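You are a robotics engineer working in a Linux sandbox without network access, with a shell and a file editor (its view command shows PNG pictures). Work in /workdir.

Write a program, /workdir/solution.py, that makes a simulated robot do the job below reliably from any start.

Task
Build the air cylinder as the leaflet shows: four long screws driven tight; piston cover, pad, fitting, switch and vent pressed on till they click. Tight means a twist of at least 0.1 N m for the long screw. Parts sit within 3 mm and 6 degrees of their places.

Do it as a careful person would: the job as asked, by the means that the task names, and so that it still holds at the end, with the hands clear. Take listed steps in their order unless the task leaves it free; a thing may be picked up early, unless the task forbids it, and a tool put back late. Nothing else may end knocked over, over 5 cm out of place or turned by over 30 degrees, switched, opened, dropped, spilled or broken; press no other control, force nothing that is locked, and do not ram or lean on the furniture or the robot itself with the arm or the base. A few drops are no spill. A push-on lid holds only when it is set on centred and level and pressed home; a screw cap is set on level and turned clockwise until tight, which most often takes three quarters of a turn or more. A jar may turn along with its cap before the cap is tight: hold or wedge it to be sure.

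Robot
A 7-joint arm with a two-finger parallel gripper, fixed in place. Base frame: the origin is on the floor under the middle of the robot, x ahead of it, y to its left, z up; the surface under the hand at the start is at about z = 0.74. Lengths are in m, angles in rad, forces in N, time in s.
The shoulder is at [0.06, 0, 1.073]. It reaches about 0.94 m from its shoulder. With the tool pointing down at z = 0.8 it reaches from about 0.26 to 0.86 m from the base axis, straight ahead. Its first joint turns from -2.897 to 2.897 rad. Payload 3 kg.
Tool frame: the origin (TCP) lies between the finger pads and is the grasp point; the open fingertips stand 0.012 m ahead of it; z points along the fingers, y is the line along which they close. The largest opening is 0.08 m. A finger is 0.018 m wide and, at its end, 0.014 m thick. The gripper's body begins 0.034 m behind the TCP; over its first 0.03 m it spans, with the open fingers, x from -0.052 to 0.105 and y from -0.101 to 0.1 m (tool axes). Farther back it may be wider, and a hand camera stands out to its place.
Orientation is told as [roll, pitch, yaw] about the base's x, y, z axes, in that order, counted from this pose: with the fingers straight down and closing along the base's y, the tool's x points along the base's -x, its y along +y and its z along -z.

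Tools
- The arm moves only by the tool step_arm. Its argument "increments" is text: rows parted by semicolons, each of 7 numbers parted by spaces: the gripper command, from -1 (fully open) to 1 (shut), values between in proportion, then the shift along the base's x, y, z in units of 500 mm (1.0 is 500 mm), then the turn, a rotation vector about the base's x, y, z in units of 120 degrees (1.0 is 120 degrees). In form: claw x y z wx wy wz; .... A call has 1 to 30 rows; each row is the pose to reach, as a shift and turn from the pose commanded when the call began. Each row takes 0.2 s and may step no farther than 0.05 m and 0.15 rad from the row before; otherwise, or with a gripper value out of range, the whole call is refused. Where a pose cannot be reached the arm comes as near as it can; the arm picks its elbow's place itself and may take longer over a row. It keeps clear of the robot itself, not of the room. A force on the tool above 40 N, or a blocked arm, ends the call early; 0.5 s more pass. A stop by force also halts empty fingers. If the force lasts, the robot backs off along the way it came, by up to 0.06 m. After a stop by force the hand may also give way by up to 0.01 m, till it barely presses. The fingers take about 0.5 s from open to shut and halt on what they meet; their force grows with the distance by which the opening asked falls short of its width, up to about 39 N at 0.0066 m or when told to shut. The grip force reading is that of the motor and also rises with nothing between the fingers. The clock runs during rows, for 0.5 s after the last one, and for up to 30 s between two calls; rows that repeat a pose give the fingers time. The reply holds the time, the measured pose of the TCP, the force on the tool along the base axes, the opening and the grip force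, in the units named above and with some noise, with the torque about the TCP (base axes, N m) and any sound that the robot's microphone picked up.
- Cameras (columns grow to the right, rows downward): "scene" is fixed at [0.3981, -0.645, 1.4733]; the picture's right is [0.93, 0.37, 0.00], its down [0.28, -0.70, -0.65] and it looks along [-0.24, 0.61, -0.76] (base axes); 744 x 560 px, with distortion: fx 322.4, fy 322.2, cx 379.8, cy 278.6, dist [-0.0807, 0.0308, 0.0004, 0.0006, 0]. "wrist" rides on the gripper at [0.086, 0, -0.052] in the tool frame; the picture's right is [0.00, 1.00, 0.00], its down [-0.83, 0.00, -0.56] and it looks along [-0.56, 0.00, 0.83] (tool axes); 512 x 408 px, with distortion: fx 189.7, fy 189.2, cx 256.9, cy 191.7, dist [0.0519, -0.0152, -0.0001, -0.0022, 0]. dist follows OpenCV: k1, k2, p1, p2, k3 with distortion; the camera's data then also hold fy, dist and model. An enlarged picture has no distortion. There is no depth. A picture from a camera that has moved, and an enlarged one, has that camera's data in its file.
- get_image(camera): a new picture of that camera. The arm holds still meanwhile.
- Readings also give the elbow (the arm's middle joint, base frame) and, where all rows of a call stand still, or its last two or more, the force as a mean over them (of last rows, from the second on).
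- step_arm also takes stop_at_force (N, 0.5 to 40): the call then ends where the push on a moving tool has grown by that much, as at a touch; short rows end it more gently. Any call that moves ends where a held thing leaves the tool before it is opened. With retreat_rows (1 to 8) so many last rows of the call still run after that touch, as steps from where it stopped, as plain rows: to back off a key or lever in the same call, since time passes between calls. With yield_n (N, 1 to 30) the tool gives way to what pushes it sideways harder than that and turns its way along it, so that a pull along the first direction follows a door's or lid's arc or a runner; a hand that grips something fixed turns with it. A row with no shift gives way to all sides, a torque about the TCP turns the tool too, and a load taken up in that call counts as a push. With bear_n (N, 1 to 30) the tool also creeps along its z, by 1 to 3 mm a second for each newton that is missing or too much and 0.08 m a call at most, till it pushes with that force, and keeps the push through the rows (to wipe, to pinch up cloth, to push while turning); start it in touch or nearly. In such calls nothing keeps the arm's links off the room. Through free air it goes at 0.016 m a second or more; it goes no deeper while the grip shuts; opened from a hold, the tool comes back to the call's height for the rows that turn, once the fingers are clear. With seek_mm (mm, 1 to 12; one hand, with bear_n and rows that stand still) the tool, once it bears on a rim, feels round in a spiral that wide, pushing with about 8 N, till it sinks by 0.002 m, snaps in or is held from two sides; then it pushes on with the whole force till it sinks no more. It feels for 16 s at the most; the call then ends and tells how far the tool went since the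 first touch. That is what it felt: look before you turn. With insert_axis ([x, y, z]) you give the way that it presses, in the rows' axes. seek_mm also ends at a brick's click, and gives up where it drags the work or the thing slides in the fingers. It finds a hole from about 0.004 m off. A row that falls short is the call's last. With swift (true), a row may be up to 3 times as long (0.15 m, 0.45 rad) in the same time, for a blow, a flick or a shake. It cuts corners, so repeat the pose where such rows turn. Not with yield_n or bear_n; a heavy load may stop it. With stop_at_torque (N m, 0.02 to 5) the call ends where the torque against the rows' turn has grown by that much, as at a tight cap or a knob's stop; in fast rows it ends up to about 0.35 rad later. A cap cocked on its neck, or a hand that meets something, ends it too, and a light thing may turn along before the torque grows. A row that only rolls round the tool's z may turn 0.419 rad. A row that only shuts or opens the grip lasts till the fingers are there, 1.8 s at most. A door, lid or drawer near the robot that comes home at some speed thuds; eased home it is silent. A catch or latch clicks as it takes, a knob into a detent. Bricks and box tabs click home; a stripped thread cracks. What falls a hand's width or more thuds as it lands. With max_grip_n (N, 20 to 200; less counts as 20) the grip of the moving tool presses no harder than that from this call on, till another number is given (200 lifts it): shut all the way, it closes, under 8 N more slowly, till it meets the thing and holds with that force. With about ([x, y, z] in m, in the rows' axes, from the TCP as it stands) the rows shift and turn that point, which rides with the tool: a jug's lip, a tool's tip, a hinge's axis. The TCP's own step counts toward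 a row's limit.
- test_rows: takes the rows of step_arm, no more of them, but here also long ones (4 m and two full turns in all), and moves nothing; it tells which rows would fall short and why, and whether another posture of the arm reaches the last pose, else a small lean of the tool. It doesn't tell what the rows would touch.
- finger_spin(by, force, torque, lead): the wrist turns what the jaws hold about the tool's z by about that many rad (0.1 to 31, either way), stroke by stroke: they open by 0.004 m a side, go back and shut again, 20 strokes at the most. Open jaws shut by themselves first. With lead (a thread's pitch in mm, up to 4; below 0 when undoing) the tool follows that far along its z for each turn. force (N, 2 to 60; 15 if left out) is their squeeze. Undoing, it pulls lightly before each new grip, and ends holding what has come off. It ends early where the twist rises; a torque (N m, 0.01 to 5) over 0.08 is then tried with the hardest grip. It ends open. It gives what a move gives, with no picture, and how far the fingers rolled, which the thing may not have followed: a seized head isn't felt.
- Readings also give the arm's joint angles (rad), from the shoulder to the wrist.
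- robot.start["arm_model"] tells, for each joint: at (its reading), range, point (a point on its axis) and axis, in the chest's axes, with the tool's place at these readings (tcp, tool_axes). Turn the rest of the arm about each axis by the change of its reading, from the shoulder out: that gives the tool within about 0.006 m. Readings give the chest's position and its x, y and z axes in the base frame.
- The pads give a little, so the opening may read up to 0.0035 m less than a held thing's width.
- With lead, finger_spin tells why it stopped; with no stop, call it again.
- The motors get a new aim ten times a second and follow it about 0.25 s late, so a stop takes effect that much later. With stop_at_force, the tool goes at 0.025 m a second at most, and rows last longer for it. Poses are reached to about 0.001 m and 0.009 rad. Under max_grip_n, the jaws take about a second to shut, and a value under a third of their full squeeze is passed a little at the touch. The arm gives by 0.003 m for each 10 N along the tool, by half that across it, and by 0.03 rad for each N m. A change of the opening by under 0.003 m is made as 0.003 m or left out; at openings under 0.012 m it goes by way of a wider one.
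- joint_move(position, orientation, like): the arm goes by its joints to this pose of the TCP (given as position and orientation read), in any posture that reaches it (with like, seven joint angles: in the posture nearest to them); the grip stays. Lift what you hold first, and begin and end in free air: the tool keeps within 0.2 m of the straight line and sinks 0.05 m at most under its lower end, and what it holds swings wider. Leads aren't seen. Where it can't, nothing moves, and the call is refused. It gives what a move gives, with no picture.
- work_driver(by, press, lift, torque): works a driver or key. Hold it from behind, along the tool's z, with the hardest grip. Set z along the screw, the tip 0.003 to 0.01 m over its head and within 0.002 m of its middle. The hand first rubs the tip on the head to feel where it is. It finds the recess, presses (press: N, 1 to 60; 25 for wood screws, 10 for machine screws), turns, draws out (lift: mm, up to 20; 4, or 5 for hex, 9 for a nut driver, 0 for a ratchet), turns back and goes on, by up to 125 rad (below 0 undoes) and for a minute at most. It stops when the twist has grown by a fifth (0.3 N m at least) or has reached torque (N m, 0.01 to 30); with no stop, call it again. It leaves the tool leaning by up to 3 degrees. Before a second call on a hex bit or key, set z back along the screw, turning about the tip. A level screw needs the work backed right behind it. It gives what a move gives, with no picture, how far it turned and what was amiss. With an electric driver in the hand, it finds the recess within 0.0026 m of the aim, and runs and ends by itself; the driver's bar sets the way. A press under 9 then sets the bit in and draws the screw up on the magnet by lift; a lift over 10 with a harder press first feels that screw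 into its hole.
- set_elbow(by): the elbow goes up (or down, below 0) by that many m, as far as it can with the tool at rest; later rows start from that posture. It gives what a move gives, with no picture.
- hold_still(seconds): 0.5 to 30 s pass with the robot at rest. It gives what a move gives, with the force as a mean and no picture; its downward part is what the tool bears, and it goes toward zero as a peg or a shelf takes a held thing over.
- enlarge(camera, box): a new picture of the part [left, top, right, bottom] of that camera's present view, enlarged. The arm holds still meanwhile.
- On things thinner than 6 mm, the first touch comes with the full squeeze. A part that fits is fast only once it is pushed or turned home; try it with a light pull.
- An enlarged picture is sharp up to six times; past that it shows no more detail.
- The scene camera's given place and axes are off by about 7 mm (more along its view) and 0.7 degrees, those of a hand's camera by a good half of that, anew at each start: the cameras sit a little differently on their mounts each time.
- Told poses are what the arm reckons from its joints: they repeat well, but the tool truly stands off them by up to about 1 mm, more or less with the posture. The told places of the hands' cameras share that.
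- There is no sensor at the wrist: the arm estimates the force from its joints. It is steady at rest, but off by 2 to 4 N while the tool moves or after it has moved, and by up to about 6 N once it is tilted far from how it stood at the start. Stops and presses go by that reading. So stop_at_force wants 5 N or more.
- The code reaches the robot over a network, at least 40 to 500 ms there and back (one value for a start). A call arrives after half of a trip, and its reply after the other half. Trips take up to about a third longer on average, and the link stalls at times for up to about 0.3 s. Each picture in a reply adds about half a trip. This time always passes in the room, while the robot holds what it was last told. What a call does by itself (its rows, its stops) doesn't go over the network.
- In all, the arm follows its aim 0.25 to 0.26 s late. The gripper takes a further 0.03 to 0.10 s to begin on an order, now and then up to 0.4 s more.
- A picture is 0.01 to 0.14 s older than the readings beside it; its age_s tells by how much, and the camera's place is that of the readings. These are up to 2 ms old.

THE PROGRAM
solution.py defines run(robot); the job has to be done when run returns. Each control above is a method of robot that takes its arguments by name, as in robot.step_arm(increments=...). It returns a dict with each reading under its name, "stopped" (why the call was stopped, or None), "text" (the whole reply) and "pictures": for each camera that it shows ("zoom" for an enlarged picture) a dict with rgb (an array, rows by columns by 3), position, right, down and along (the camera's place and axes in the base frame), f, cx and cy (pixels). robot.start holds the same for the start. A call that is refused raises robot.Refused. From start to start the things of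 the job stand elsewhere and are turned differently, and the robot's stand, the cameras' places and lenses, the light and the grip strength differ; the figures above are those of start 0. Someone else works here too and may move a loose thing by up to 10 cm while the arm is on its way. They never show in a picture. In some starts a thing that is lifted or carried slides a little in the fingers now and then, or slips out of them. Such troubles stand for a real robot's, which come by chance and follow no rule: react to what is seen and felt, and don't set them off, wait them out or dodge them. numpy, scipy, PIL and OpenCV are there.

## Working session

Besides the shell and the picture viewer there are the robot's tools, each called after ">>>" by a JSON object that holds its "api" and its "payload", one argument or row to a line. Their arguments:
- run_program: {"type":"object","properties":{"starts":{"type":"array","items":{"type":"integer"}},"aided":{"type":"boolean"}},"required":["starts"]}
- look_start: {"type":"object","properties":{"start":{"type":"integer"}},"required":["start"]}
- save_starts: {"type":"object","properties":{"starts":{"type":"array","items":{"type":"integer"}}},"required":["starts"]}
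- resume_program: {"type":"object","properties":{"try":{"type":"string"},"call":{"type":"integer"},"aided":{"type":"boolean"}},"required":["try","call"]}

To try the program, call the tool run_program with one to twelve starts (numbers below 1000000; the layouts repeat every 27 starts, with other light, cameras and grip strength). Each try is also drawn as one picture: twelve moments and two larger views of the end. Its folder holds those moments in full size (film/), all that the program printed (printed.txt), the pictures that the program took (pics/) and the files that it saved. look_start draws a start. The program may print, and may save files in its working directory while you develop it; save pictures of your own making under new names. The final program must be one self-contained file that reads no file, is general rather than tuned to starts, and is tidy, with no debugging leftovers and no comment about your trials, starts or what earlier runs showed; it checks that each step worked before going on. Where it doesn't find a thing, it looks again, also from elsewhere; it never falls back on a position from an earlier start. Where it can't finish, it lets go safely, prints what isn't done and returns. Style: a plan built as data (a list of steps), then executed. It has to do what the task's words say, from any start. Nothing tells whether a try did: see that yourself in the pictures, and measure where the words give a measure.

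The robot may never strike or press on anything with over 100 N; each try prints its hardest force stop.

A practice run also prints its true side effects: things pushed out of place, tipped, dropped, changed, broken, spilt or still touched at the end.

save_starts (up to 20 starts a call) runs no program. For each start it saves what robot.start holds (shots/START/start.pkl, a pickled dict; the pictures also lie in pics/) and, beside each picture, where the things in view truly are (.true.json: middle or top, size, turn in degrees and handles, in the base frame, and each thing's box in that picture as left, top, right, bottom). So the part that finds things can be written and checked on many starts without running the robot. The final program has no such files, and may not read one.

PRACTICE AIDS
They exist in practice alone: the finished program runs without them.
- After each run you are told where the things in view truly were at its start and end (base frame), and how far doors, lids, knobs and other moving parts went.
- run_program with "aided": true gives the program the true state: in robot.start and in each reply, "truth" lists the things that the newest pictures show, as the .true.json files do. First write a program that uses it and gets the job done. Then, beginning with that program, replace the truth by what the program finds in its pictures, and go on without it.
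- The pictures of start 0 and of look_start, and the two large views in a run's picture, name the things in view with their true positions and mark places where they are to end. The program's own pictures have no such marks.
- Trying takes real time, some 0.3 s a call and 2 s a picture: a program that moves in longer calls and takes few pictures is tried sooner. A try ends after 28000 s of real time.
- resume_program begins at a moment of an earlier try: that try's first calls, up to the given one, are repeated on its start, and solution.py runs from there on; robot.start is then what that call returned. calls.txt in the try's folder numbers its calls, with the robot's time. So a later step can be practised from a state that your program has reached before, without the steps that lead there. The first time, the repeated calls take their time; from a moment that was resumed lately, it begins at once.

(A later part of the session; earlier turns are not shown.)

```bash
cd /workdir/dev/src; cat 10_basics.py 20_shapes.py
```

```text
"""Builds the air cylinder of the leaflet.

The wrist camera is calibrated on the fixture and the bench is surveyed. Every
part is then measured where it lies, gripped clear of its neighbours, measured
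again in the fingers, set in its place and checked there.
"""
from contextlib import suppress
from copy import copy
from dataclasses import dataclass, field, replace
from functools import cached_property, lru_cache
from heapq import heapify, heappop, heappush
from itertools import cycle, product
from operator import attrgetter, itemgetter

import cv2
import numpy as np
from scipy.optimize import least_squares
from scipy.spatial import cKDTree
from scipy.spatial.transform import Rotation

MM = 0.001
DEG = np.pi / 180
EX, EY, UP = np.eye(3)
BENCH_Z = 0.74
SKIN_STEP = 4 * MM
TOOL_DOWN = np.diag([-1.0, 1.0, -1.0])
WIDE_OPEN = 0.08


class Trouble(Exception):
    """A step did not work as it should."""


class DeadEnd(Exception):
    """There is no way to go on with the job."""


class Lost(Trouble):
    """A part has gone astray near the hand."""

    def __init__(self, kind):
        super().__init__(f"the {kind.name} has gone astray")
        self.kind = kind


# ---------------------------------------------------------------- geometry

def unit(v):
    return v / (np.linalg.norm(v, axis=-1, keepdims=True) + 1e-12)


def length(v):
    return float(np.linalg.norm(v))


def flat(v):
    return np.array([v[0], v[1], 0.0])


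def turn(rotvec):
    return cv2.Rodrigues(np.asarray(rotvec, float))[0]


def turn_between(a, b):
    """The shortest turn that takes direction a to direction b."""
    return turn(unit(np.cross(a, b)) * angle_between(a, b))


def rotvec_of(rot):
    return Rotation.from_matrix(rot).as_rotvec()


def angle_between(a, b):
    return float(np.arctan2(length(np.cross(a, b)), np.dot(a, b)))


def heading(v):
    return float(np.arctan2(v[1], v[0]))


def wrap(angle, period=2 * np.pi):
    return (angle + period / 2) % period - period / 2


def pose(p=(0, 0, 0), rot=None):
    t = np.eye(4)
    t[:3, 3] = p
    if rot is not None:
        t[:3, :3] = rot
    return t


def inverse(t):
    return pose(-t[:3, :3].T @ t[:3, 3], t[:3, :3].T)


def apply(t, points):
    return np.asarray(points, float) @ t[:3, :3].T + t[:3, 3]


def shifted(t, by):
    return pose(t[:3, 3] + by, t[:3, :3])


def at_height(t, z):
    return shifted(t, UP * (z - t[2, 3]))


def nudged(t, x, pivot=None):
    """The pose shifted by x[:3] and turned by x[3:] about a pivot, or else its own origin."""
    rot = turn(x[3:6])
    pivot = t[:3, 3] if pivot is None else pivot
    return pose(pivot + x[:3] + rot @ (t[:3, 3] - pivot), rot @ t[:3, :3])


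def blend(a, b, share):
    rot = turn(share * rotvec_of(b[:3, :3] @ a[:3, :3].T)) @ a[:3, :3]
    return pose(a[:3, 3] + share * (b[:3, 3] - a[:3, 3]), rot)


def spins_of(count):
    """Evenly spaced turns about z, as poses."""
    return [pose(rot=turn(UP * angle)) for angle in np.linspace(0, 2 * np.pi, count, endpoint=False)]


def tool_axes(yaw, tilt=0.0):
    """Fingers down with the camera behind them as seen along yaw; a positive
    tilt raises the camera's side."""
    return turn(UP * yaw) @ turn(EY * tilt) @ TOOL_DOWN

# ---------------------------------------------------------------- shapes

def box_crossing(points, way, half):
    """How far from the points lines along way enter and leave a box about the origin."""
    rate = 1 / np.where(np.abs(way) < 1e-9, 1e-9, way)
    middle, span = -points * rate, half * np.abs(rate)
    enter, leave = (middle - span).T, (middle + span).T
    return np.maximum(np.maximum(enter[0], enter[1]), enter[2]), np.minimum(np.minimum(leave[0], leave[1]), leave[2])


class Block:
    """A box between two corners, with rounded edges, in mm."""

    def __init__(self, paint, low, high, rounding=0.0):
        self.paint, self.rounding, self.lines = paint, rounding * MM, []
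        low, high = np.array(low) * MM, np.array(high) * MM
        self.centre, self.half = (low + high) / 2, np.abs(high - low) / 2

    def distance(self, points):
        q = np.abs(points - self.centre) - self.half
        return np.linalg.norm(np.maximum(q, 0), axis=-1) + np.minimum(q.max(-1), 0)

    def hides(self, points, way):
        enter, leave = box_crossing(points - self.centre, way, self.half - 0.3 * self.rounding - 0.1 * MM)
        return np.minimum(leave, 1) > np.maximum(enter, 0)

    def outline(self, eye):
        """The twelve edges, each where an eye sees it on its rounding."""
        lines, core = [], self.half - self.rounding
        for along, u, v in (np.roll(np.eye(3), k, 0) for k in range(3)):
            for out in (u + v, u - v, v - u, -u - v):
                middle = self.centre + core * out
                side = unit(u * ((eye - middle) @ v) - v * ((eye - middle) @ u))
                side *= np.sign(side @ out)
                way = side if (side * out >= 0).all() else unit(out)
                lines.append(middle + self.rounding * way + np.outer([-1, 1], core * along))
        return lines

    def skin(self):
        step = max(SKIN_STEP, length(self.half) / 25)
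        ticks = [np.linspace(-h, h, int(2 * h / step) + 2) for h in self.half]
        grid = np.stack(np.meshgrid(*ticks), -1).reshape(-1, 3)
        return self.centre + grid[(np.abs(grid) > self.half - 1e-9).any(1)]


class Lathe:
    """A turned body, from its outer and inner profiles: (radius, height) in mm."""

    def __init__(self, paint, outer, inner=(), edges=True):
        self.paint = paint
        self.outer = np.array(outer, float) * MM
        self.inner = np.array(inner, float).reshape(-1, 2) * MM
        low, high = self.outer[0, 1], self.outer[-1, 1]
        self.centre = UP * (low + high) / 2
        self.half = np.array([self.outer[:, 0].max(), self.outer[:, 0].max(), (high - low) / 2])
        self.bands = [(a, b) for a, b in zip(self.outer, self.outer[1:]) if b[1] > a[1]]
        self.lines = [circle(r / MM, z / MM) for r, z in [*self.outer, *self.inner] if edges]

    def distance(self, points):
        """The distance from the body with its bore filled."""
        r, z = np.hypot(points[..., 0], points[..., 1]), points[..., 2]
        gaps = []
        for a, b in self.bands:
            side, end = r - max(a[0], b[0]), np.maximum(a[1] - z, z - b[1])
            gaps.append(np.hypot(np.maximum(side, 0), np.maximum(end, 0))
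                        + np.minimum(np.maximum(side, end), 0))
        return np.min(gaps, 0)

    def contains(self, points):
        r, z = np.hypot(points[..., 0], points[..., 1]), points[..., 2]
        slack = 0.1 * MM
        inside = (z > self.outer[0, 1] + slack) & (z < self.outer[-1, 1] - slack)
        for dz in (-slack / 2, slack / 2):
            inside &= r < np.interp(z + dz, self.outer[:, 1], self.outer[:, 0]) - slack
            if len(self.inner):
                inside &= r > np.interp(z + dz, self.inner[:, 1], self.inner[:, 0]) + slack
        return inside

    def hides(self, points, way):
        enter, leave = box_crossing(points - self.centre, way, self.half)
        enter, leave = np.maximum(enter, 0), np.minimum(leave, 1)
        hidden = leave > enter
        steps = enter[hidden, None] + (leave - enter)[hidden, None] * np.linspace(0.05, 1, 32) ** 2
        hidden[hidden] = self.contains(points[hidden, None] + steps[..., None] * way[hidden, None]).any(1)
        return hidden

    def outline(self, eye):
        """The lines along which the body's sides turn away from an eye."""
        lines = []
        for a, b in self.bands:
            slope = (b[0] - a[0]) / (b[1] - a[1])
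            cos = (a[0] + slope * (eye[2] - a[1])) / (np.hypot(eye[0], eye[1]) + 1e-9)
            if abs(cos) < 1 and b[1] - a[1] > 2 * MM:
                for side in (-1, 1):
                    out = turn(UP * (heading(eye) + side * np.arccos(cos)))[:, 0]
                    lines.append(np.array([out * r + UP * z for r, z in (a, b)]))
        return lines

    def skin(self):
        bore = self.inner if len(self.inner) else self.outer[[0, -1]] * [0, 1]
        rim = np.vstack([bore[:1], self.outer, bore[::-1] if len(self.inner) else bore[1:]])
        rings = []
        for a, b in zip(rim, rim[1:]):
            for r, z in np.linspace(a, b, int(length(b - a) / SKIN_STEP) + 2)[:-1]:
                phi = np.linspace(0, 2 * np.pi, int(2 * np.pi * r / SKIN_STEP) + 2)[:-1]
                rings.append(np.stack([r * np.cos(phi), r * np.sin(phi), z + 0 * phi], 1))
        return np.vstack(rings)


class Coil(Lathe):
    """A wire spring with a closed turn at each end, in mm. Its outline is that of the wire, and it hides nothing."""

    def __init__(self, paint, radius, wire, height, turns):
        super().__init__(paint, [(radius + wire, 0), (radius + wire, height)],
                         [(radius - wire, 0), (radius - wire, height)], edges=False)
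        run = np.linspace(0, turns, 200)
        z = np.interp(run, [0, 1, turns - 1, turns], [wire, 3.2 * wire, height - 3.2 * wire, height - wire])
        self.path = MM * np.stack([radius * np.cos(2 * np.pi * run), radius * np.sin(2 * np.pi * run), z], 1)
        self.wire = wire * MM

    def hides(self, points, way):
        return np.zeros(len(points), bool)

    def outline(self, eye):
        side = self.wire * unit(np.cross(np.gradient(self.path, axis=0), eye - self.path))
        return [self.path + side, self.path - side]


class Nut(Lathe):
    """A hexagon with a flat toward x, from its width across the flats and its two heights, in mm."""

    def __init__(self, paint, flats, low, high):
        super().__init__(paint, [(flats / 2, low), (flats / 2, high)], edges=False)
        corners = [flats / 3 ** 0.5 * turn(UP * angle * DEG)[:, 0] for angle in range(30, 391, 60)]
        for a, b in zip(corners, corners[1:]):
            ends = MM * np.array([b + UP * low, a + UP * low, a + UP * high, b + UP * high])
            self.lines += [ends[:2], ends[1:3], ends[2:]]

    def outline(self, eye):
        return []

    def skin(self):
        return np.vstack([super().skin(), *self.lines[1::3]])


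def circle(radius, z, at=(0, 0)):
    phi = np.linspace(0, 2 * np.pi, 97)
    return MM * np.stack([at[0] + radius * np.cos(phi), at[1] + radius * np.sin(phi), z + 0 * phi], 1)


def rectangle(x0, y0, x1, y1, z):
    corners = MM * np.array([[x0, y0, z], [x1, y0, z], [x1, y1, z], [x0, y1, z]])
    return [corners[[i, (i + 1) % 4]] for i in range(4)]


def ring(paint, outer, inner, height, bevel=1.0, lead=1.0):
    ro, ri = outer / 2, inner / 2
    side = [(ro - bevel, 0), (ro, bevel), (ro, height - bevel), (ro - bevel, height)]
    bore = [(ri + lead, 0), (ri, lead), (ri, height - lead), (ri + lead, height)]
    return Lathe(paint, side if bevel else side[1:3], bore if lead else bore[1:3])


class Shape:
    """Solid bodies and further visible lines, in a thing's own frame."""

    def __init__(self, *solids, lines=()):
        self.solids = solids
        self.lines = [line for solid in solids for line in solid.lines] + list(lines)
        skins = [solid.skin() for solid in solids]
        self.skin = np.vstack(skins)
        self.paints = np.repeat([solid.paint for solid in solids], [len(skin) for skin in skins])
        self.centre = (self.skin.min(0) + self.skin.max(0)) / 2
        self.radius = float(np.linalg.norm(self.skin - self.centre, axis=1).max())

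    def distance(self, points):
        return np.min([solid.distance(points) for solid in self.solids], 0)

    def hides(self, points, eye):
        """Which points the shape hides from an eye, all in the shape's frame."""
        return np.any([solid.hides(points, eye - points) for solid in self.solids], 0)

    def edges(self, eye, step):
        """Points along the lines that an eye sees, and the lines' directions there."""
        points, ways = [], []
        for line in self.lines + [line for solid in self.solids for line in solid.outline(eye)]:
            run = np.r_[0, np.cumsum(np.linalg.norm(np.diff(line, axis=0), axis=1))]
            count = max(2, round(run[-1] / step))
            at = (np.arange(count) + 0.5) / count * run[-1]
            points.append(np.stack([np.interp(at, run, line[:, k]) for k in range(3)], 1))
            ways.append(unit(np.diff(line, axis=0))[np.searchsorted(run, at) - 1])
        points, ways = np.vstack(points), np.vstack(ways)
        seen = ~self.hides(points, eye)
        return points[seen], ways[seen]
```

```bash
cd /workdir/dev/src; cat 30_models.py 40_sight.py
```

```text
# ---------------------------------------------------------------- the things of the job

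@dataclass(eq=False)
class Grip:
    """A way to hold a thing, in mm and degrees."""
    point: tuple                # midway between the fingers, in the thing's frame
    width: float
    depth: float = 9            # how far the fingertips go down past the point
    spins: tuple = ()           # turns of the hand about the thing's axis; any if it is round
    tilts: tuple = (-90, 90)    # how far the camera's side may be lowered and raised
    closed: float = 0           # the opening to ask for; a soft thing is gripped lightly
    squash: float = 0.001       # the share of its width that it may lose between the fingers


@dataclass(eq=False)
class Kind:
    """What is known of a sort of thing beforehand."""
    name: str
    shape: Shape
    rests: list                 # the ways it may stand or lie at first, as poses over a point of the bench
    folds: int = 0              # how often it looks the same in a turn about its axis; 0 if round
    grips: tuple = ()
    flips: bool = False         # either end may be up
    lean: float = 1 * DEG       # how far it may lean from a rest
    rise: float = 1 * MM        # how far it may lie above a rest
    phases: int = 1             # how many turns about its axis to try in a picture
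    tumbles: tuple = ()         # further ways in which it may lie after a fall
    holes: tuple = ()           # (x, y, z, radius) in mm; they tell which way round a block lies

    def likenesses(self, steps=24):
        """The turns in its own frame that leave it as it was."""
        spins = spins_of(self.folds or steps)
        flip = pose(2 * self.shape.centre * UP, turn(EY * np.pi))
        return spins + [flip @ spin for spin in spins if self.flips]


@dataclass(eq=False)
class Thing:
    kind: Kind
    pose: np.ndarray

    @property
    def centre(self):
        return apply(self.pose, self.kind.shape.centre)

    @property
    def skin(self):
        return apply(self.pose, self.kind.shape.skin)

    @property
    def upright(self):
        return abs(self.pose[2, 2]) > 0.7

    @property
    def tumbled(self):
        ups = [self.pose[2, 2], -self.pose[2, 2]][:1 + self.kind.flips]
        return all(abs(rest[2, 2] - up) > 0.5 for rest, up in product(self.kind.rests, ups))

    @property
    def yaw(self):
        return heading(self.pose[:3, 0]) * bool(self.kind.folds) if self.upright else heading(self.pose[:3, 2])

    def distance(self, points):
        return self.kind.shape.distance(apply(inverse(self.pose), points))

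    def hides(self, points, eye):
        back = inverse(self.pose)
        return self.kind.shape.hides(apply(back, points), apply(back, eye))


def standing(height=0.0):
    return pose(UP * height * MM)


def lying(near, far):
    """The rest of a turned body on two points of its profile, (radius, height) in mm."""
    rot = turn(EY * (np.pi / 2 + np.arctan2(near[0] - far[0], far[1] - near[1])))
    return pose(-rot @ np.array([near[0], 0, near[1]]) * MM, rot)


def tipped(axis, degrees, height):
    """The rest of a thing that has tipped about an axis, with its origin at a height in mm."""
    return pose(UP * height * MM, turn(axis * degrees * DEG))


def ring_kind(name, paint, outer, inner, bevel=1.0):
    return Kind(name, Shape(ring(paint, outer, inner, 8, bevel)), [standing()], 0, [Grip((0, 0, 4), outer, 3)], True,
                tumbles=[tipped(EY, 90, outer / 2)])


def rack_kind(name, x, y, height):
    return Kind(name, Shape(Block("wood", (-x, -y, 0), (x, y, height))), [standing()], 2)


BOLTS = [(x, y) for x in (-21.05, 21.05) for y in (-21.05, 21.05)]
PORT, POCKET, VENT_HOLE = (52.2, 0), (-49.7, 0), (0, 46.6)

FIXTURE = Kind("fixture", Shape(
    Block("grey", (-90, -55, 0), (90, 55, 12), 0.7),
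    Block("grey", (-63.3, -29, 12), (67.7, 29, 34), 0.5),
    Block("yellow", (-70, -53, 11.7), (70, -47.4, 12.1)),
    Lathe("steel", [(19.8, 34), (19.8, 42.5), (18.3, 44)], [(6.05, 34), (6.05, 43), (7.05, 44)]),
    lines=[circle(5.67, 34, at) for at in BOLTS] + [circle(5.1, 34, PORT)] + rectangle(-55.1, -7.4, -44.3, 7.4, 34),
), [standing()], 1)
LEAFLET = Kind("leaflet", Shape(Block("paper", (-211, 0, -2), (211, 301, 0))), [tipped(EX, 60, 2)], 1)
DRIVER_RACK = rack_kind("driver rack", 95, 35, 70)
SCREW_RACK = rack_kind("screw rack", 85, 30, 58)
SWITCH_RACK = rack_kind("switch rack", 105, 30, 22)
CAP_HOLDER = rack_kind("cap holder", 55, 25, 11.3)
GASKET_HOLDER = Kind("gasket holder", Shape(
    Block("wood", (-30, -35, 0), (30, 35, 8)), Block("wood", (-8, -30, 8), (8, 30, 16))), [standing()], 2)
HAND_DRIVER = Kind("hand driver", Shape(
    Lathe("lemon", [(10, 85), (11, 105), (15, 130), (15, 185), (11, 197)])), [standing()])
BIT_TIP = 7
DRIVER = Kind("electric driver", Shape(
    Lathe("steel", [(0.8, BIT_TIP), (3.3, BIT_TIP + 5), (3.3, 92)], edges=False),
    Lathe("black", [(4.5, 92), (14.2, 99.5), (14.2, 117)]),
    Block("scarlet", (-4, -32, 104), (4, 0, 112), 0.8),
    Block("scarlet", (-21, -21, 117), (21, 21, 226), 6.5),
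    lines=[MM * np.array([[x, y, 131.4], [x, y, 195.5]]) for x in (-21.05, 21.05) for y in (-13, 13)]
    + [MM * np.array([[x, -13, z], [x, 13, z]]) for x in (-21.05, 21.05) for z in (131.4, 195.5)],
), [standing()], 1, [Grip((0, 0, 206), 42, spins=(0, 90, 180), tilts=(-90, 3))])

SWITCH = Kind("switch", Shape(
    Block("orange", (-4, -6, 0), (4, 6, 14), 1), Block("orange", (-6, -8, 14), (6, 8, 54), 1.3),
    lines=[circle(2, 54)]), [standing(8)], 2,
    [Grip((0, 0, 44), 16, spins=(0, 180)), Grip((0, 0, 44), 12, spins=(90, 270))],
    tumbles=[tipped(EY, 90, 6), tipped(EX, 90, 8)])
GASKET = Kind("gasket", Shape(ring("red", 49.8, 40.3, 4, 0, 0)), [standing(16)], 0,
              [Grip((0, 0, 3), 50, 3.5), Grip((0, 0, 4), 50, 3)], True, tumbles=[standing()])
FITTING = Kind("fitting", Shape(
    Lathe("steel", [(3, 0), (4, 1), (4, 11.45)]),
    Nut("steel", 15.8, 11.45, 18.6),
    Lathe("black", [(7.3, 18.6), (7.3, 33.8)]),
    Lathe("blue", [(7.7, 33.8), (7.7, 37.05), (7.3, 37.45)], [(2.9, 33.8), (2.9, 37.05), (3.3, 37.45)]),
), [lying((7.9, 18), (7.7, 37))], 0, [Grip((0, 0, 31), 15), Grip((0, 0, 35), 15), Grip((0, 0, 15), 17)],
    lean=3 * DEG, phases=5, tumbles=[tipped(EY, 180, 37.45)])
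ROD = Kind("rod", Shape(
    Lathe("steel", [(4.8, 0), (5.8, 1), (5.8, 8), (18.5, 8), (18.5, 13)]),
    Lathe("steel", [(10, 13), (10, 37), (9, 38)]),
    Lathe("steel", [(8, 38), (8, 141.5), (7, 142.5), (5, 142.5), (5, 154.5), (4, 155.5)]),
), [standing(), lying((18.5, 13), (8, 142))], 0,
    [Grip((0, 0, z), 16) for z in (131, 95, 70, 52)] + [Grip((0, 0, 29), 20)], rise=4 * MM)
SEAL = ring_kind("seal", "blue", 39.3, 20.6)
MAGNET = ring_kind("magnet", "brown", 37.1, 20.7)
COVER = ring_kind("piston cover", "white", 37.1, 16.5, 0)
SPRING = Kind("spring", Shape(Coil("steel", 11.55, 1, 40, 8)), [standing()], 0, [Grip((0, 0, 30), 25)], True,
              phases=8, tumbles=[tipped(EY, 90, 12.5)])
BUMPER = ring_kind("bumper", "yellow", 30.1, 16.5)
BARREL = Kind("barrel", Shape(ring("grey", 48, 40.3, 100, 0.5, 1.2)), [standing()], 0,
              [Grip((0, 0, 96), 48, 7), Grip((0, 0, 80), 48)], True, tumbles=[tipped(EY, 90, 24)])
CAP = Kind("front cap", Shape(
    Block("grey", (-28.8, -28.8, 0), (28.8, 59.6, 18), 0.5),
    Lathe("grey", [(18.8, -6), (19.8, -5), (19.8, 0)], edges=False),
    lines=[circle(3.9, z, at) for at in BOLTS for z in (0, 18)]
    + [circle(12.2, 18), circle(12.2, -6), circle(18.8, -6), circle(4.85, 18, VENT_HOLE)],
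), [tipped(EX, -6, 7)], 1,
    [Grip((0, y, 9), 57.6, 8, (90, 270)) for y in (16, 30, 2, 42, -10)]
    + [Grip((0, y, 14), 57.6, 5, (90, 270)) for y in (16, 34, -2, 48, -17)], lean=8 * DEG, rise=4 * MM,
    tumbles=[tipped(EY, 180, 18), tipped(EX, 90, 28.8), tipped(EX, -90, 59.6)],
    holes=[(*at, z, 3) for at in BOLTS for z in (0, 18)] + [(0, 0, 18, 11), (0, 0, -6, 11), (*VENT_HOLE, 18, 4)])
SCREW = Kind("long screw", Shape(
    Lathe("steel", [(2.3, 0), (3, 0.7), (3, 130.5), (5.4, 130.5), (5.4, 133.6), (4.5, 134.5)])),
    [], 0, [Grip((0, 0, 119), 6, tilts=(-7, 7)), Grip((0, 0, 114), 6), Grip((0, 0, 95), 6)],
    tumbles=[lying((3, 0.7), (5.4, 132))])
BUSH = Kind("bush", Shape(
    Lathe("brass", [(10.75, 0), (10.75, 16.5), (15, 16.5), (15, 20.5), (14.5, 21)], [(8.3, 0), (8.3, 20), (9.3, 21)]),
), [standing()], 0, [Grip((0, 0, 19), 30, 5), Grip((0, 0, 6), 21.5)],
    tumbles=[lying((10.75, 0), (15, 16.5)), tipped(EY, 180, 21)])
WIPER = ring_kind("wiper", "green", 26, 16.5)
PAD = Kind("pad", Shape(Lathe("black", [(18, 0), (18, 20.7), (15.2, 23.5)]), lines=[circle(5.5, 0)]), [standing()], 0,
           [Grip((0, 0, 14), 36, closed=31, squash=0.05)], tumbles=[tipped(EY, 90, 18), tipped(EY, 180, 23.5)])
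VENT = Kind("vent", Shape(
    Lathe("brass", [(2.95, 0), (3.95, 1), (3.95, 11)]),
    Nut("brass", 17, 11, 17),
    Lathe("ochre", [(8.5, 17), (7.5, 42), (5.5, 44)]),
), [lying((8.5, 17), (7.5, 42))], 0, [Grip((0, 0, 31), 16), Grip((0, 0, 37), 15.5), Grip((0, 0, 15), 18.3)],
    lean=3 * DEG, phases=5)

LOOSE = [FITTING, ROD, SEAL, MAGNET, SEAL, COVER, SPRING, BUMPER, BARREL, CAP, BUSH, WIPER, PAD, VENT]
FURNITURE = {       # with what belongs to each piece, in its frame
    LEAFLET: [(LEAFLET, pose([0, 0.301, 0], turn(EX * -120 * DEG)))],
    DRIVER_RACK: [(DRIVER, pose([-0.0425, 0, 0])), (HAND_DRIVER, pose([0.0425, 0, 0]))],
    SCREW_RACK: [(SCREW, pose([x, 0, 0.008])) for x in (-0.06, -0.02, 0.02, 0.06)],
    SWITCH_RACK: [(SWITCH, pose([0.075, 0, 0.008]))],
    GASKET_HOLDER: [(GASKET, standing(16))],
    CAP_HOLDER: [],
}


@lru_cache
def fingers_shape(opening_mm):
    """The fingers in the tool's frame."""
    gap = opening_mm / 2
    return Shape(*[Block("black", (-x, side * (gap + y0), z0), (x, side * (gap + y1), z1)) for side in (-1, 1)
                   for x, y0, y1, z0, z1 in [(9, 0, 14, -6, 12), (10, 4, 20, -20, -6), (11, 4, 27, -35, -20)]])


PALM = Shape(Block("white", (-23, -104, -50), (23, 104, -34)), Block("white", (-28, -104, -70), (28, 104, -50)),
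             Block("white", (-32, -104, -104), (32, 104, -70)), Block("black", (-53, -16, -77), (-23, 16, -34)))
WRIST = Shape(Block("black", (23, -7, -92), (75, 7, -55)), Block("black", (68, -16, -70), (91, 16, -34)),
              Block("black", (91, -16, -66), (98, 16, -38)), Block("black", (98, -16, -62), (105, 16, -46)),
              Block("white", (-45, -45, -170), (45, 45, -104)), Block("white", (-33, -95, -152), (33, 95, -104)))


@lru_cache
def hand_kind(opening_mm):
    """What the wrist camera can see of the hand."""
    return Kind("hand", Shape(*fingers_shape(opening_mm).solids, *PALM.solids), [])



# ---------------------------------------------------------------- pictures

# Mean and spread of each paint, as colours_of gives them, less the colour of the bench.
PAINTS = {
    "bench": ((0.0, 0.0, -0.1), (0.04, 0.04, 0.55)),
    "wood": ((0.38, -0.5, 0.0), (0.07, 0.11, 0.55)),
    "paper": ((0.19, -0.2, 0.25), (0.05, 0.06, 0.5)),
    "grey": ((0.13, -0.13, -0.05), (0.045, 0.045, 0.5)),
    "steel": ((0.16, -0.15, 0.05), (0.06, 0.06, 0.5)),
    "white": ((0.18, -0.19, 0.4), (0.05, 0.05, 0.3)),
    "black": ((0.11, -0.09, -1.05), (0.1, 0.1, 0.38)),
    "blue": ((-0.2, 0.32, -0.25), (0.14, 0.11, 0.4)),
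    "brown": ((0.28, -0.18, -0.45), (0.08, 0.07, 0.3)),
    "yellow": ((0.3, -0.85, 0.15), (0.1, 0.25, 0.4)),
    "brass": ((0.31, -0.65, -0.05), (0.1, 0.26, 0.6)),
    "ochre": ((0.39, -0.56, -0.4), (0.1, 0.22, 0.3)),
    "green": ((-0.3, -0.45, -0.1), (0.14, 0.18, 0.4)),
    "red": ((0.85, -0.38, -0.5), (0.25, 0.14, 0.5)),
    "scarlet": ((1.13, -0.25, -0.7), (0.17, 0.08, 0.5)),
    "lemon": ((0.44, -1.4, 0.0), (0.1, 0.3, 0.5)),
    "orange": ((0.68, -0.62, -0.2), (0.18, 0.15, 0.4)),
}
DULL_PAINTS = ("grey", "steel", "white", "black")       # the room beyond the bench has these too


def colours_of(rgb):
    """Redness, blueness and brightness, as logarithms."""
    r, g, b = cv2.split(np.log(cv2.GaussianBlur(rgb.astype(np.float32), (0, 0), 0.7) + 8))
    return np.dstack([r - g, b - g, g])


def bench_colour(rgb):
    colours = colours_of(rgb)
    blue = colours[..., 1] - colours[..., 0]
    return np.median(colours[blue > np.percentile(blue, 85) - 0.12], 0)


class View:
    """An undistorted wrist picture, with the poses of the camera that took it and of the tool."""

    def __init__(self, picture, camera, tool, opening, bench):
        self.rgb = np.asarray(picture["rgb"])
        self.f, self.centre = picture["f"], np.array([picture["cx"], picture["cy"]]) - 0.5
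        self.size = np.array(self.rgb.shape[1::-1])
        self.camera, self.tool, self.bench = camera, tool, bench
        self.hand = Thing(hand_kind(round(opening / MM)), tool)
        self.tones = np.log(self.rgb.astype(np.float32) + 16)
        self.ridge_maps, self.paint_maps = {}, {}

    def project(self, points):
        """Pixels of points in the camera's frame."""
        return self.centre + self.f * points[..., :2] / np.maximum(points[..., 2:], 1e-3)

    def pixels(self, points):
        return self.project(apply(inverse(self.camera), points))

    def within(self, pixels, margin=0):
        return ((pixels >= margin) & (pixels <= self.size - 1 - margin)).all(-1)

    def shows(self, points, screens=()):
        """Which points are in the picture and not behind the hand or the screening things."""
        seen = self.within(self.pixels(points), 4)
        for thing in [self.hand, *screens]:
            seen[seen] = ~thing.hides(points[seen], self.camera[:3, 3])
        return seen

    @cached_property
    def clear(self):
        """1 where the hand leaves the picture free, else 0."""
        grid = np.stack(np.meshgrid(*(np.arange(0, n, 4) for n in self.size)), -1)
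        rays = np.dstack([(grid - self.centre) / self.f, np.ones(grid.shape[:2])]).reshape(-1, 3)
        hidden = self.hand.hides(apply(self.camera, rays), self.camera[:3, 3]).reshape(grid.shape[:2])
        return cv2.resize(cv2.erode(1 - hidden.astype(np.float32), np.ones((3, 3))), tuple(self.size))

    def beside(self, things):
        """The same view, in which what the things account for counts as not seen."""
        view = copy(self)
        view.clear = self.clear.copy()
        for thing in things:
            points = apply(inverse(self.camera), thing.skin)
            for paint in np.unique(thing.kind.shape.paints):
                pixels = self.project(points[(thing.kind.shape.paints == paint) & (points[:, 2] > 0.02)])
                if self.within(pixels).any():
                    outline = cv2.fillConvexPoly(0 * self.clear, cv2.convexHull(pixels.round().astype(np.int32)), 1)
                    matching = np.minimum(1, 2 * self.likeness(paint)) * cv2.dilate(outline, np.ones((3, 3)))
                    view.clear *= 1 - cv2.dilate(matching, np.ones((3, 3)))
        return view

    def likeness(self, paint):
        """How like a paint each pixel is, from 0 to 1."""
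        if paint not in self.paint_maps:
            mean, spread = np.array(PAINTS[paint], np.float32)
            unlike = (((colours_of(self.rgb) - self.bench - mean) / spread) ** 2).sum(2)
            self.paint_maps[paint] = (1 / (1 + (unlike / 4) ** 2)).astype(np.float32)
        return self.paint_maps[paint]

    def ridges(self, blur):
        """Edge strength (0 to 1) as a vector at twice the angle of the edge's normal."""
        if blur not in self.ridge_maps:
            soft = cv2.GaussianBlur(self.tones, (0, 0), max(1.0, blur / 2))
            gx, gy = (cv2.Sobel(soft, cv2.CV_32F, 1 - k, k, scale=max(1.0, blur / 2) / 8) for k in (0, 1))
            xx, yy, xy = (gx * gx).mean(2), (gy * gy).mean(2), (gx * gy).mean(2)
            floor = max(0.02 ** 2, 6 * float(np.median(xx + yy)))
            ridge = np.dstack([xx - yy, 2 * xy]) / (xx + yy + floor)[..., None]
            self.ridge_maps[blur] = cv2.GaussianBlur(ridge, (0, 0), blur / 2)
        return self.ridge_maps[blur]


def sample(image, pixels):
    """The image's values at an array of pixels, whose last axis is (column, row)."""
    return cv2.remap(image, pixels.astype(np.float32), None, cv2.INTER_LINEAR, borderMode=cv2.BORDER_REPLICATE)


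@dataclass
class Sighting:
    """A shape in a view: place(x) is its pose for the unknowns x; screens are things that may hide it."""
    view: View
    shape: Shape
    place: object
    screens: list = field(default_factory=list)

    def edges(self, x, count):
        """Visible edge points: their pixels, normals and motion with the unknowns."""
        t, view = self.place(x), self.view
        eye = apply(inverse(t), view.camera[:3, 3])
        step = max(self.shape.radius / count, 2.5 * length(eye - self.shape.centre) / view.f)
        points, ways = self.shape.edges(eye, step)
        seen = view.shows(apply(t, points), self.screens)
        points, ways = points[seen], ways[seen]
        pixels = view.pixels(apply(t, points))
        along = unit(view.pixels(apply(t, points + ways * 1e-4)) - pixels)
        motion = np.stack([(view.pixels(apply(self.place(x + 1e-5 * d), points)) - pixels) / 1e-5
                           for d in np.eye(len(x))], -1)
        return pixels, along[:, ::-1] * [1, -1], motion


def search_edges(sightings, x, spread, rng):
    """The unknowns near x at which most model edges lie on picture edges: a
    random search that narrows down, on ever sharper pictures."""
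    edges = [s.edges(x, 10) for s in sightings]
    motion = np.concatenate([m for _, _, m in edges]) * spread
    if len(motion) < 10:
        return x
    reach = np.sqrt((motion ** 2).sum((1, 2)).mean())
    tries = rng.normal(size=(1500, len(x)))
    scatter = np.minimum(1, 1 / (np.sqrt((motion ** 2).sum(1).mean(0)) + 1e-9))
    for blur in [b for b in (12, 8, 5, 3, 2) if b <= max(reach / 3, 2)][-4:] + [2]:
        score = np.zeros(len(tries))
        for sighting, (pixels, normal, moves) in zip(sightings, edges):
            if len(pixels):
                ridge = sample(sighting.view.ridges(blur), pixels + np.tensordot(tries * spread, moves, (1, 2)))
                double = np.stack([normal[:, 0] ** 2 - normal[:, 1] ** 2, 2 * normal[:, 0] * normal[:, 1]], 1)
                score += ridge.reshape(len(tries), -1) @ double.ravel()
        score = score / len(motion) - 0.004 * (tries ** 2).sum(1)
        best = tries[np.argsort(-score)[:40]]
        jitter = rng.normal(size=(600, len(x))) * np.minimum(0.6, scatter * blur * 0.6)
        tries = np.vstack([best, best[(rng.random(600) ** 2 * 40).astype(int)] + jitter])
    return x + best[0] * spread


def nearest_edges(view, pixels, normal, width):
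    """For each point: how far along its normal the likeliest picture edge lies, and its weight."""
    steps = np.arange(-np.ceil(2.5 * width) - 2, np.ceil(2.5 * width) + 2.1, 0.5)
    across = pixels[:, None] + steps[:, None] * normal[:, None]
    along = normal[:, None, ::-1] * [1, -1]
    profile = sum(sample(view.tones, across + k * along) for k in (-1.5, -0.5, 0.5, 1.5)) / 4
    slope = np.sqrt(((profile[:, 3:] - profile[:, :-3]) ** 2).mean(2)) / 1.5
    slope = (slope[:, 1:] + slope[:, :-1]) / 2
    before, here, after = slope[:, :-2], slope[:, 1:-1], slope[:, 2:]
    offset = steps[3:-3] + 0.25 * (before - after) / np.minimum(before - 2 * here + after, -1e-9)
    strength = np.where((here > before) & (here >= after), here ** 2 / (here ** 2 + 0.025 ** 2), 0)
    pick = (np.arange(len(pixels)), (strength * np.exp(-0.5 * (offset / width) ** 2)).argmax(1))
    return np.where(strength[pick] > 0, offset[pick], 0), strength[pick]


def fit_edges(sightings, spread):
    """Finds the unknowns (0 +- spread) that lay the shapes' edges on the pictures'.
    Returns them with the share of the edges in view, at first or at last, that the pictures bear out."""
    spread = np.asarray(spread, float)
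    x, support = np.zeros(len(spread)), 0.0
    expected = sum(len(sighting.edges(x, 25)[0]) for sighting in sightings)
    x = search_edges(sightings, x, spread, np.random.default_rng(0))
    for width in (2.5, 2.0, 1.5, 1.2, 1.0):
        rows, offsets, weights = [], [], []
        for sighting in sightings:
            pixels, normal, motion = sighting.edges(x, 25)
            if len(pixels):
                offset, weight = nearest_edges(sighting.view, pixels, normal, width)
                rows.append((motion * normal[..., None]).sum(1) * spread)
                offsets.append(offset)
                weights.append(weight)
        if not rows:
            return x, 0.0
        rows, offsets, weights = np.vstack(rows), np.concatenate(offsets), np.concatenate(weights)
        step = np.zeros(len(x))
        for _ in range(4):
            trust = weights / (1 + ((offsets - rows @ step) / width) ** 2) ** 2
            gain = rows.T * trust * 0.1
            step = np.linalg.solve(gain @ rows + np.eye(len(x)), gain @ offsets - x / spread)
        x = x + step * spread
        support = float(trust.sum() / (max(len(trust), expected) + 8))
    return x, support


def measure(thing, views, spread, screens=(), frame=None):
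    """The thing where the views show it, and the share of its edges that they bear out. The spread is that of
    its shift along and turn about a frame's axes (the base's, at its centre), and maybe of its squash along y."""
    frame = pose(thing.centre) if frame is None else frame
    fits = []
    for spin in spins_of(thing.kind.phases):
        def place(x, within=inverse(frame) @ thing.pose @ spin):
            return frame @ pose(x[:3], turn(x[3:6])) @ np.diag([1, 1 - sum(x[6:]), 1, 1]) @ within

        x, support = fit_edges([Sighting(view, thing.kind.shape, place, in_line(screens, thing, view))
                                for view in views], spread)
        fits.append((Thing(thing.kind, place(x[:6])), support))
    return max(fits, key=lambda fit: fit[1])


def in_line(things, target, view):
    """Those of the things that may stand between a view's camera and the target."""
    way = unit(target.centre - view.camera[:3, 3])
    return [thing for thing in things if length(np.cross(thing.centre - target.centre, way))
            < thing.kind.shape.radius + target.kind.shape.radius + 10 * MM]
```

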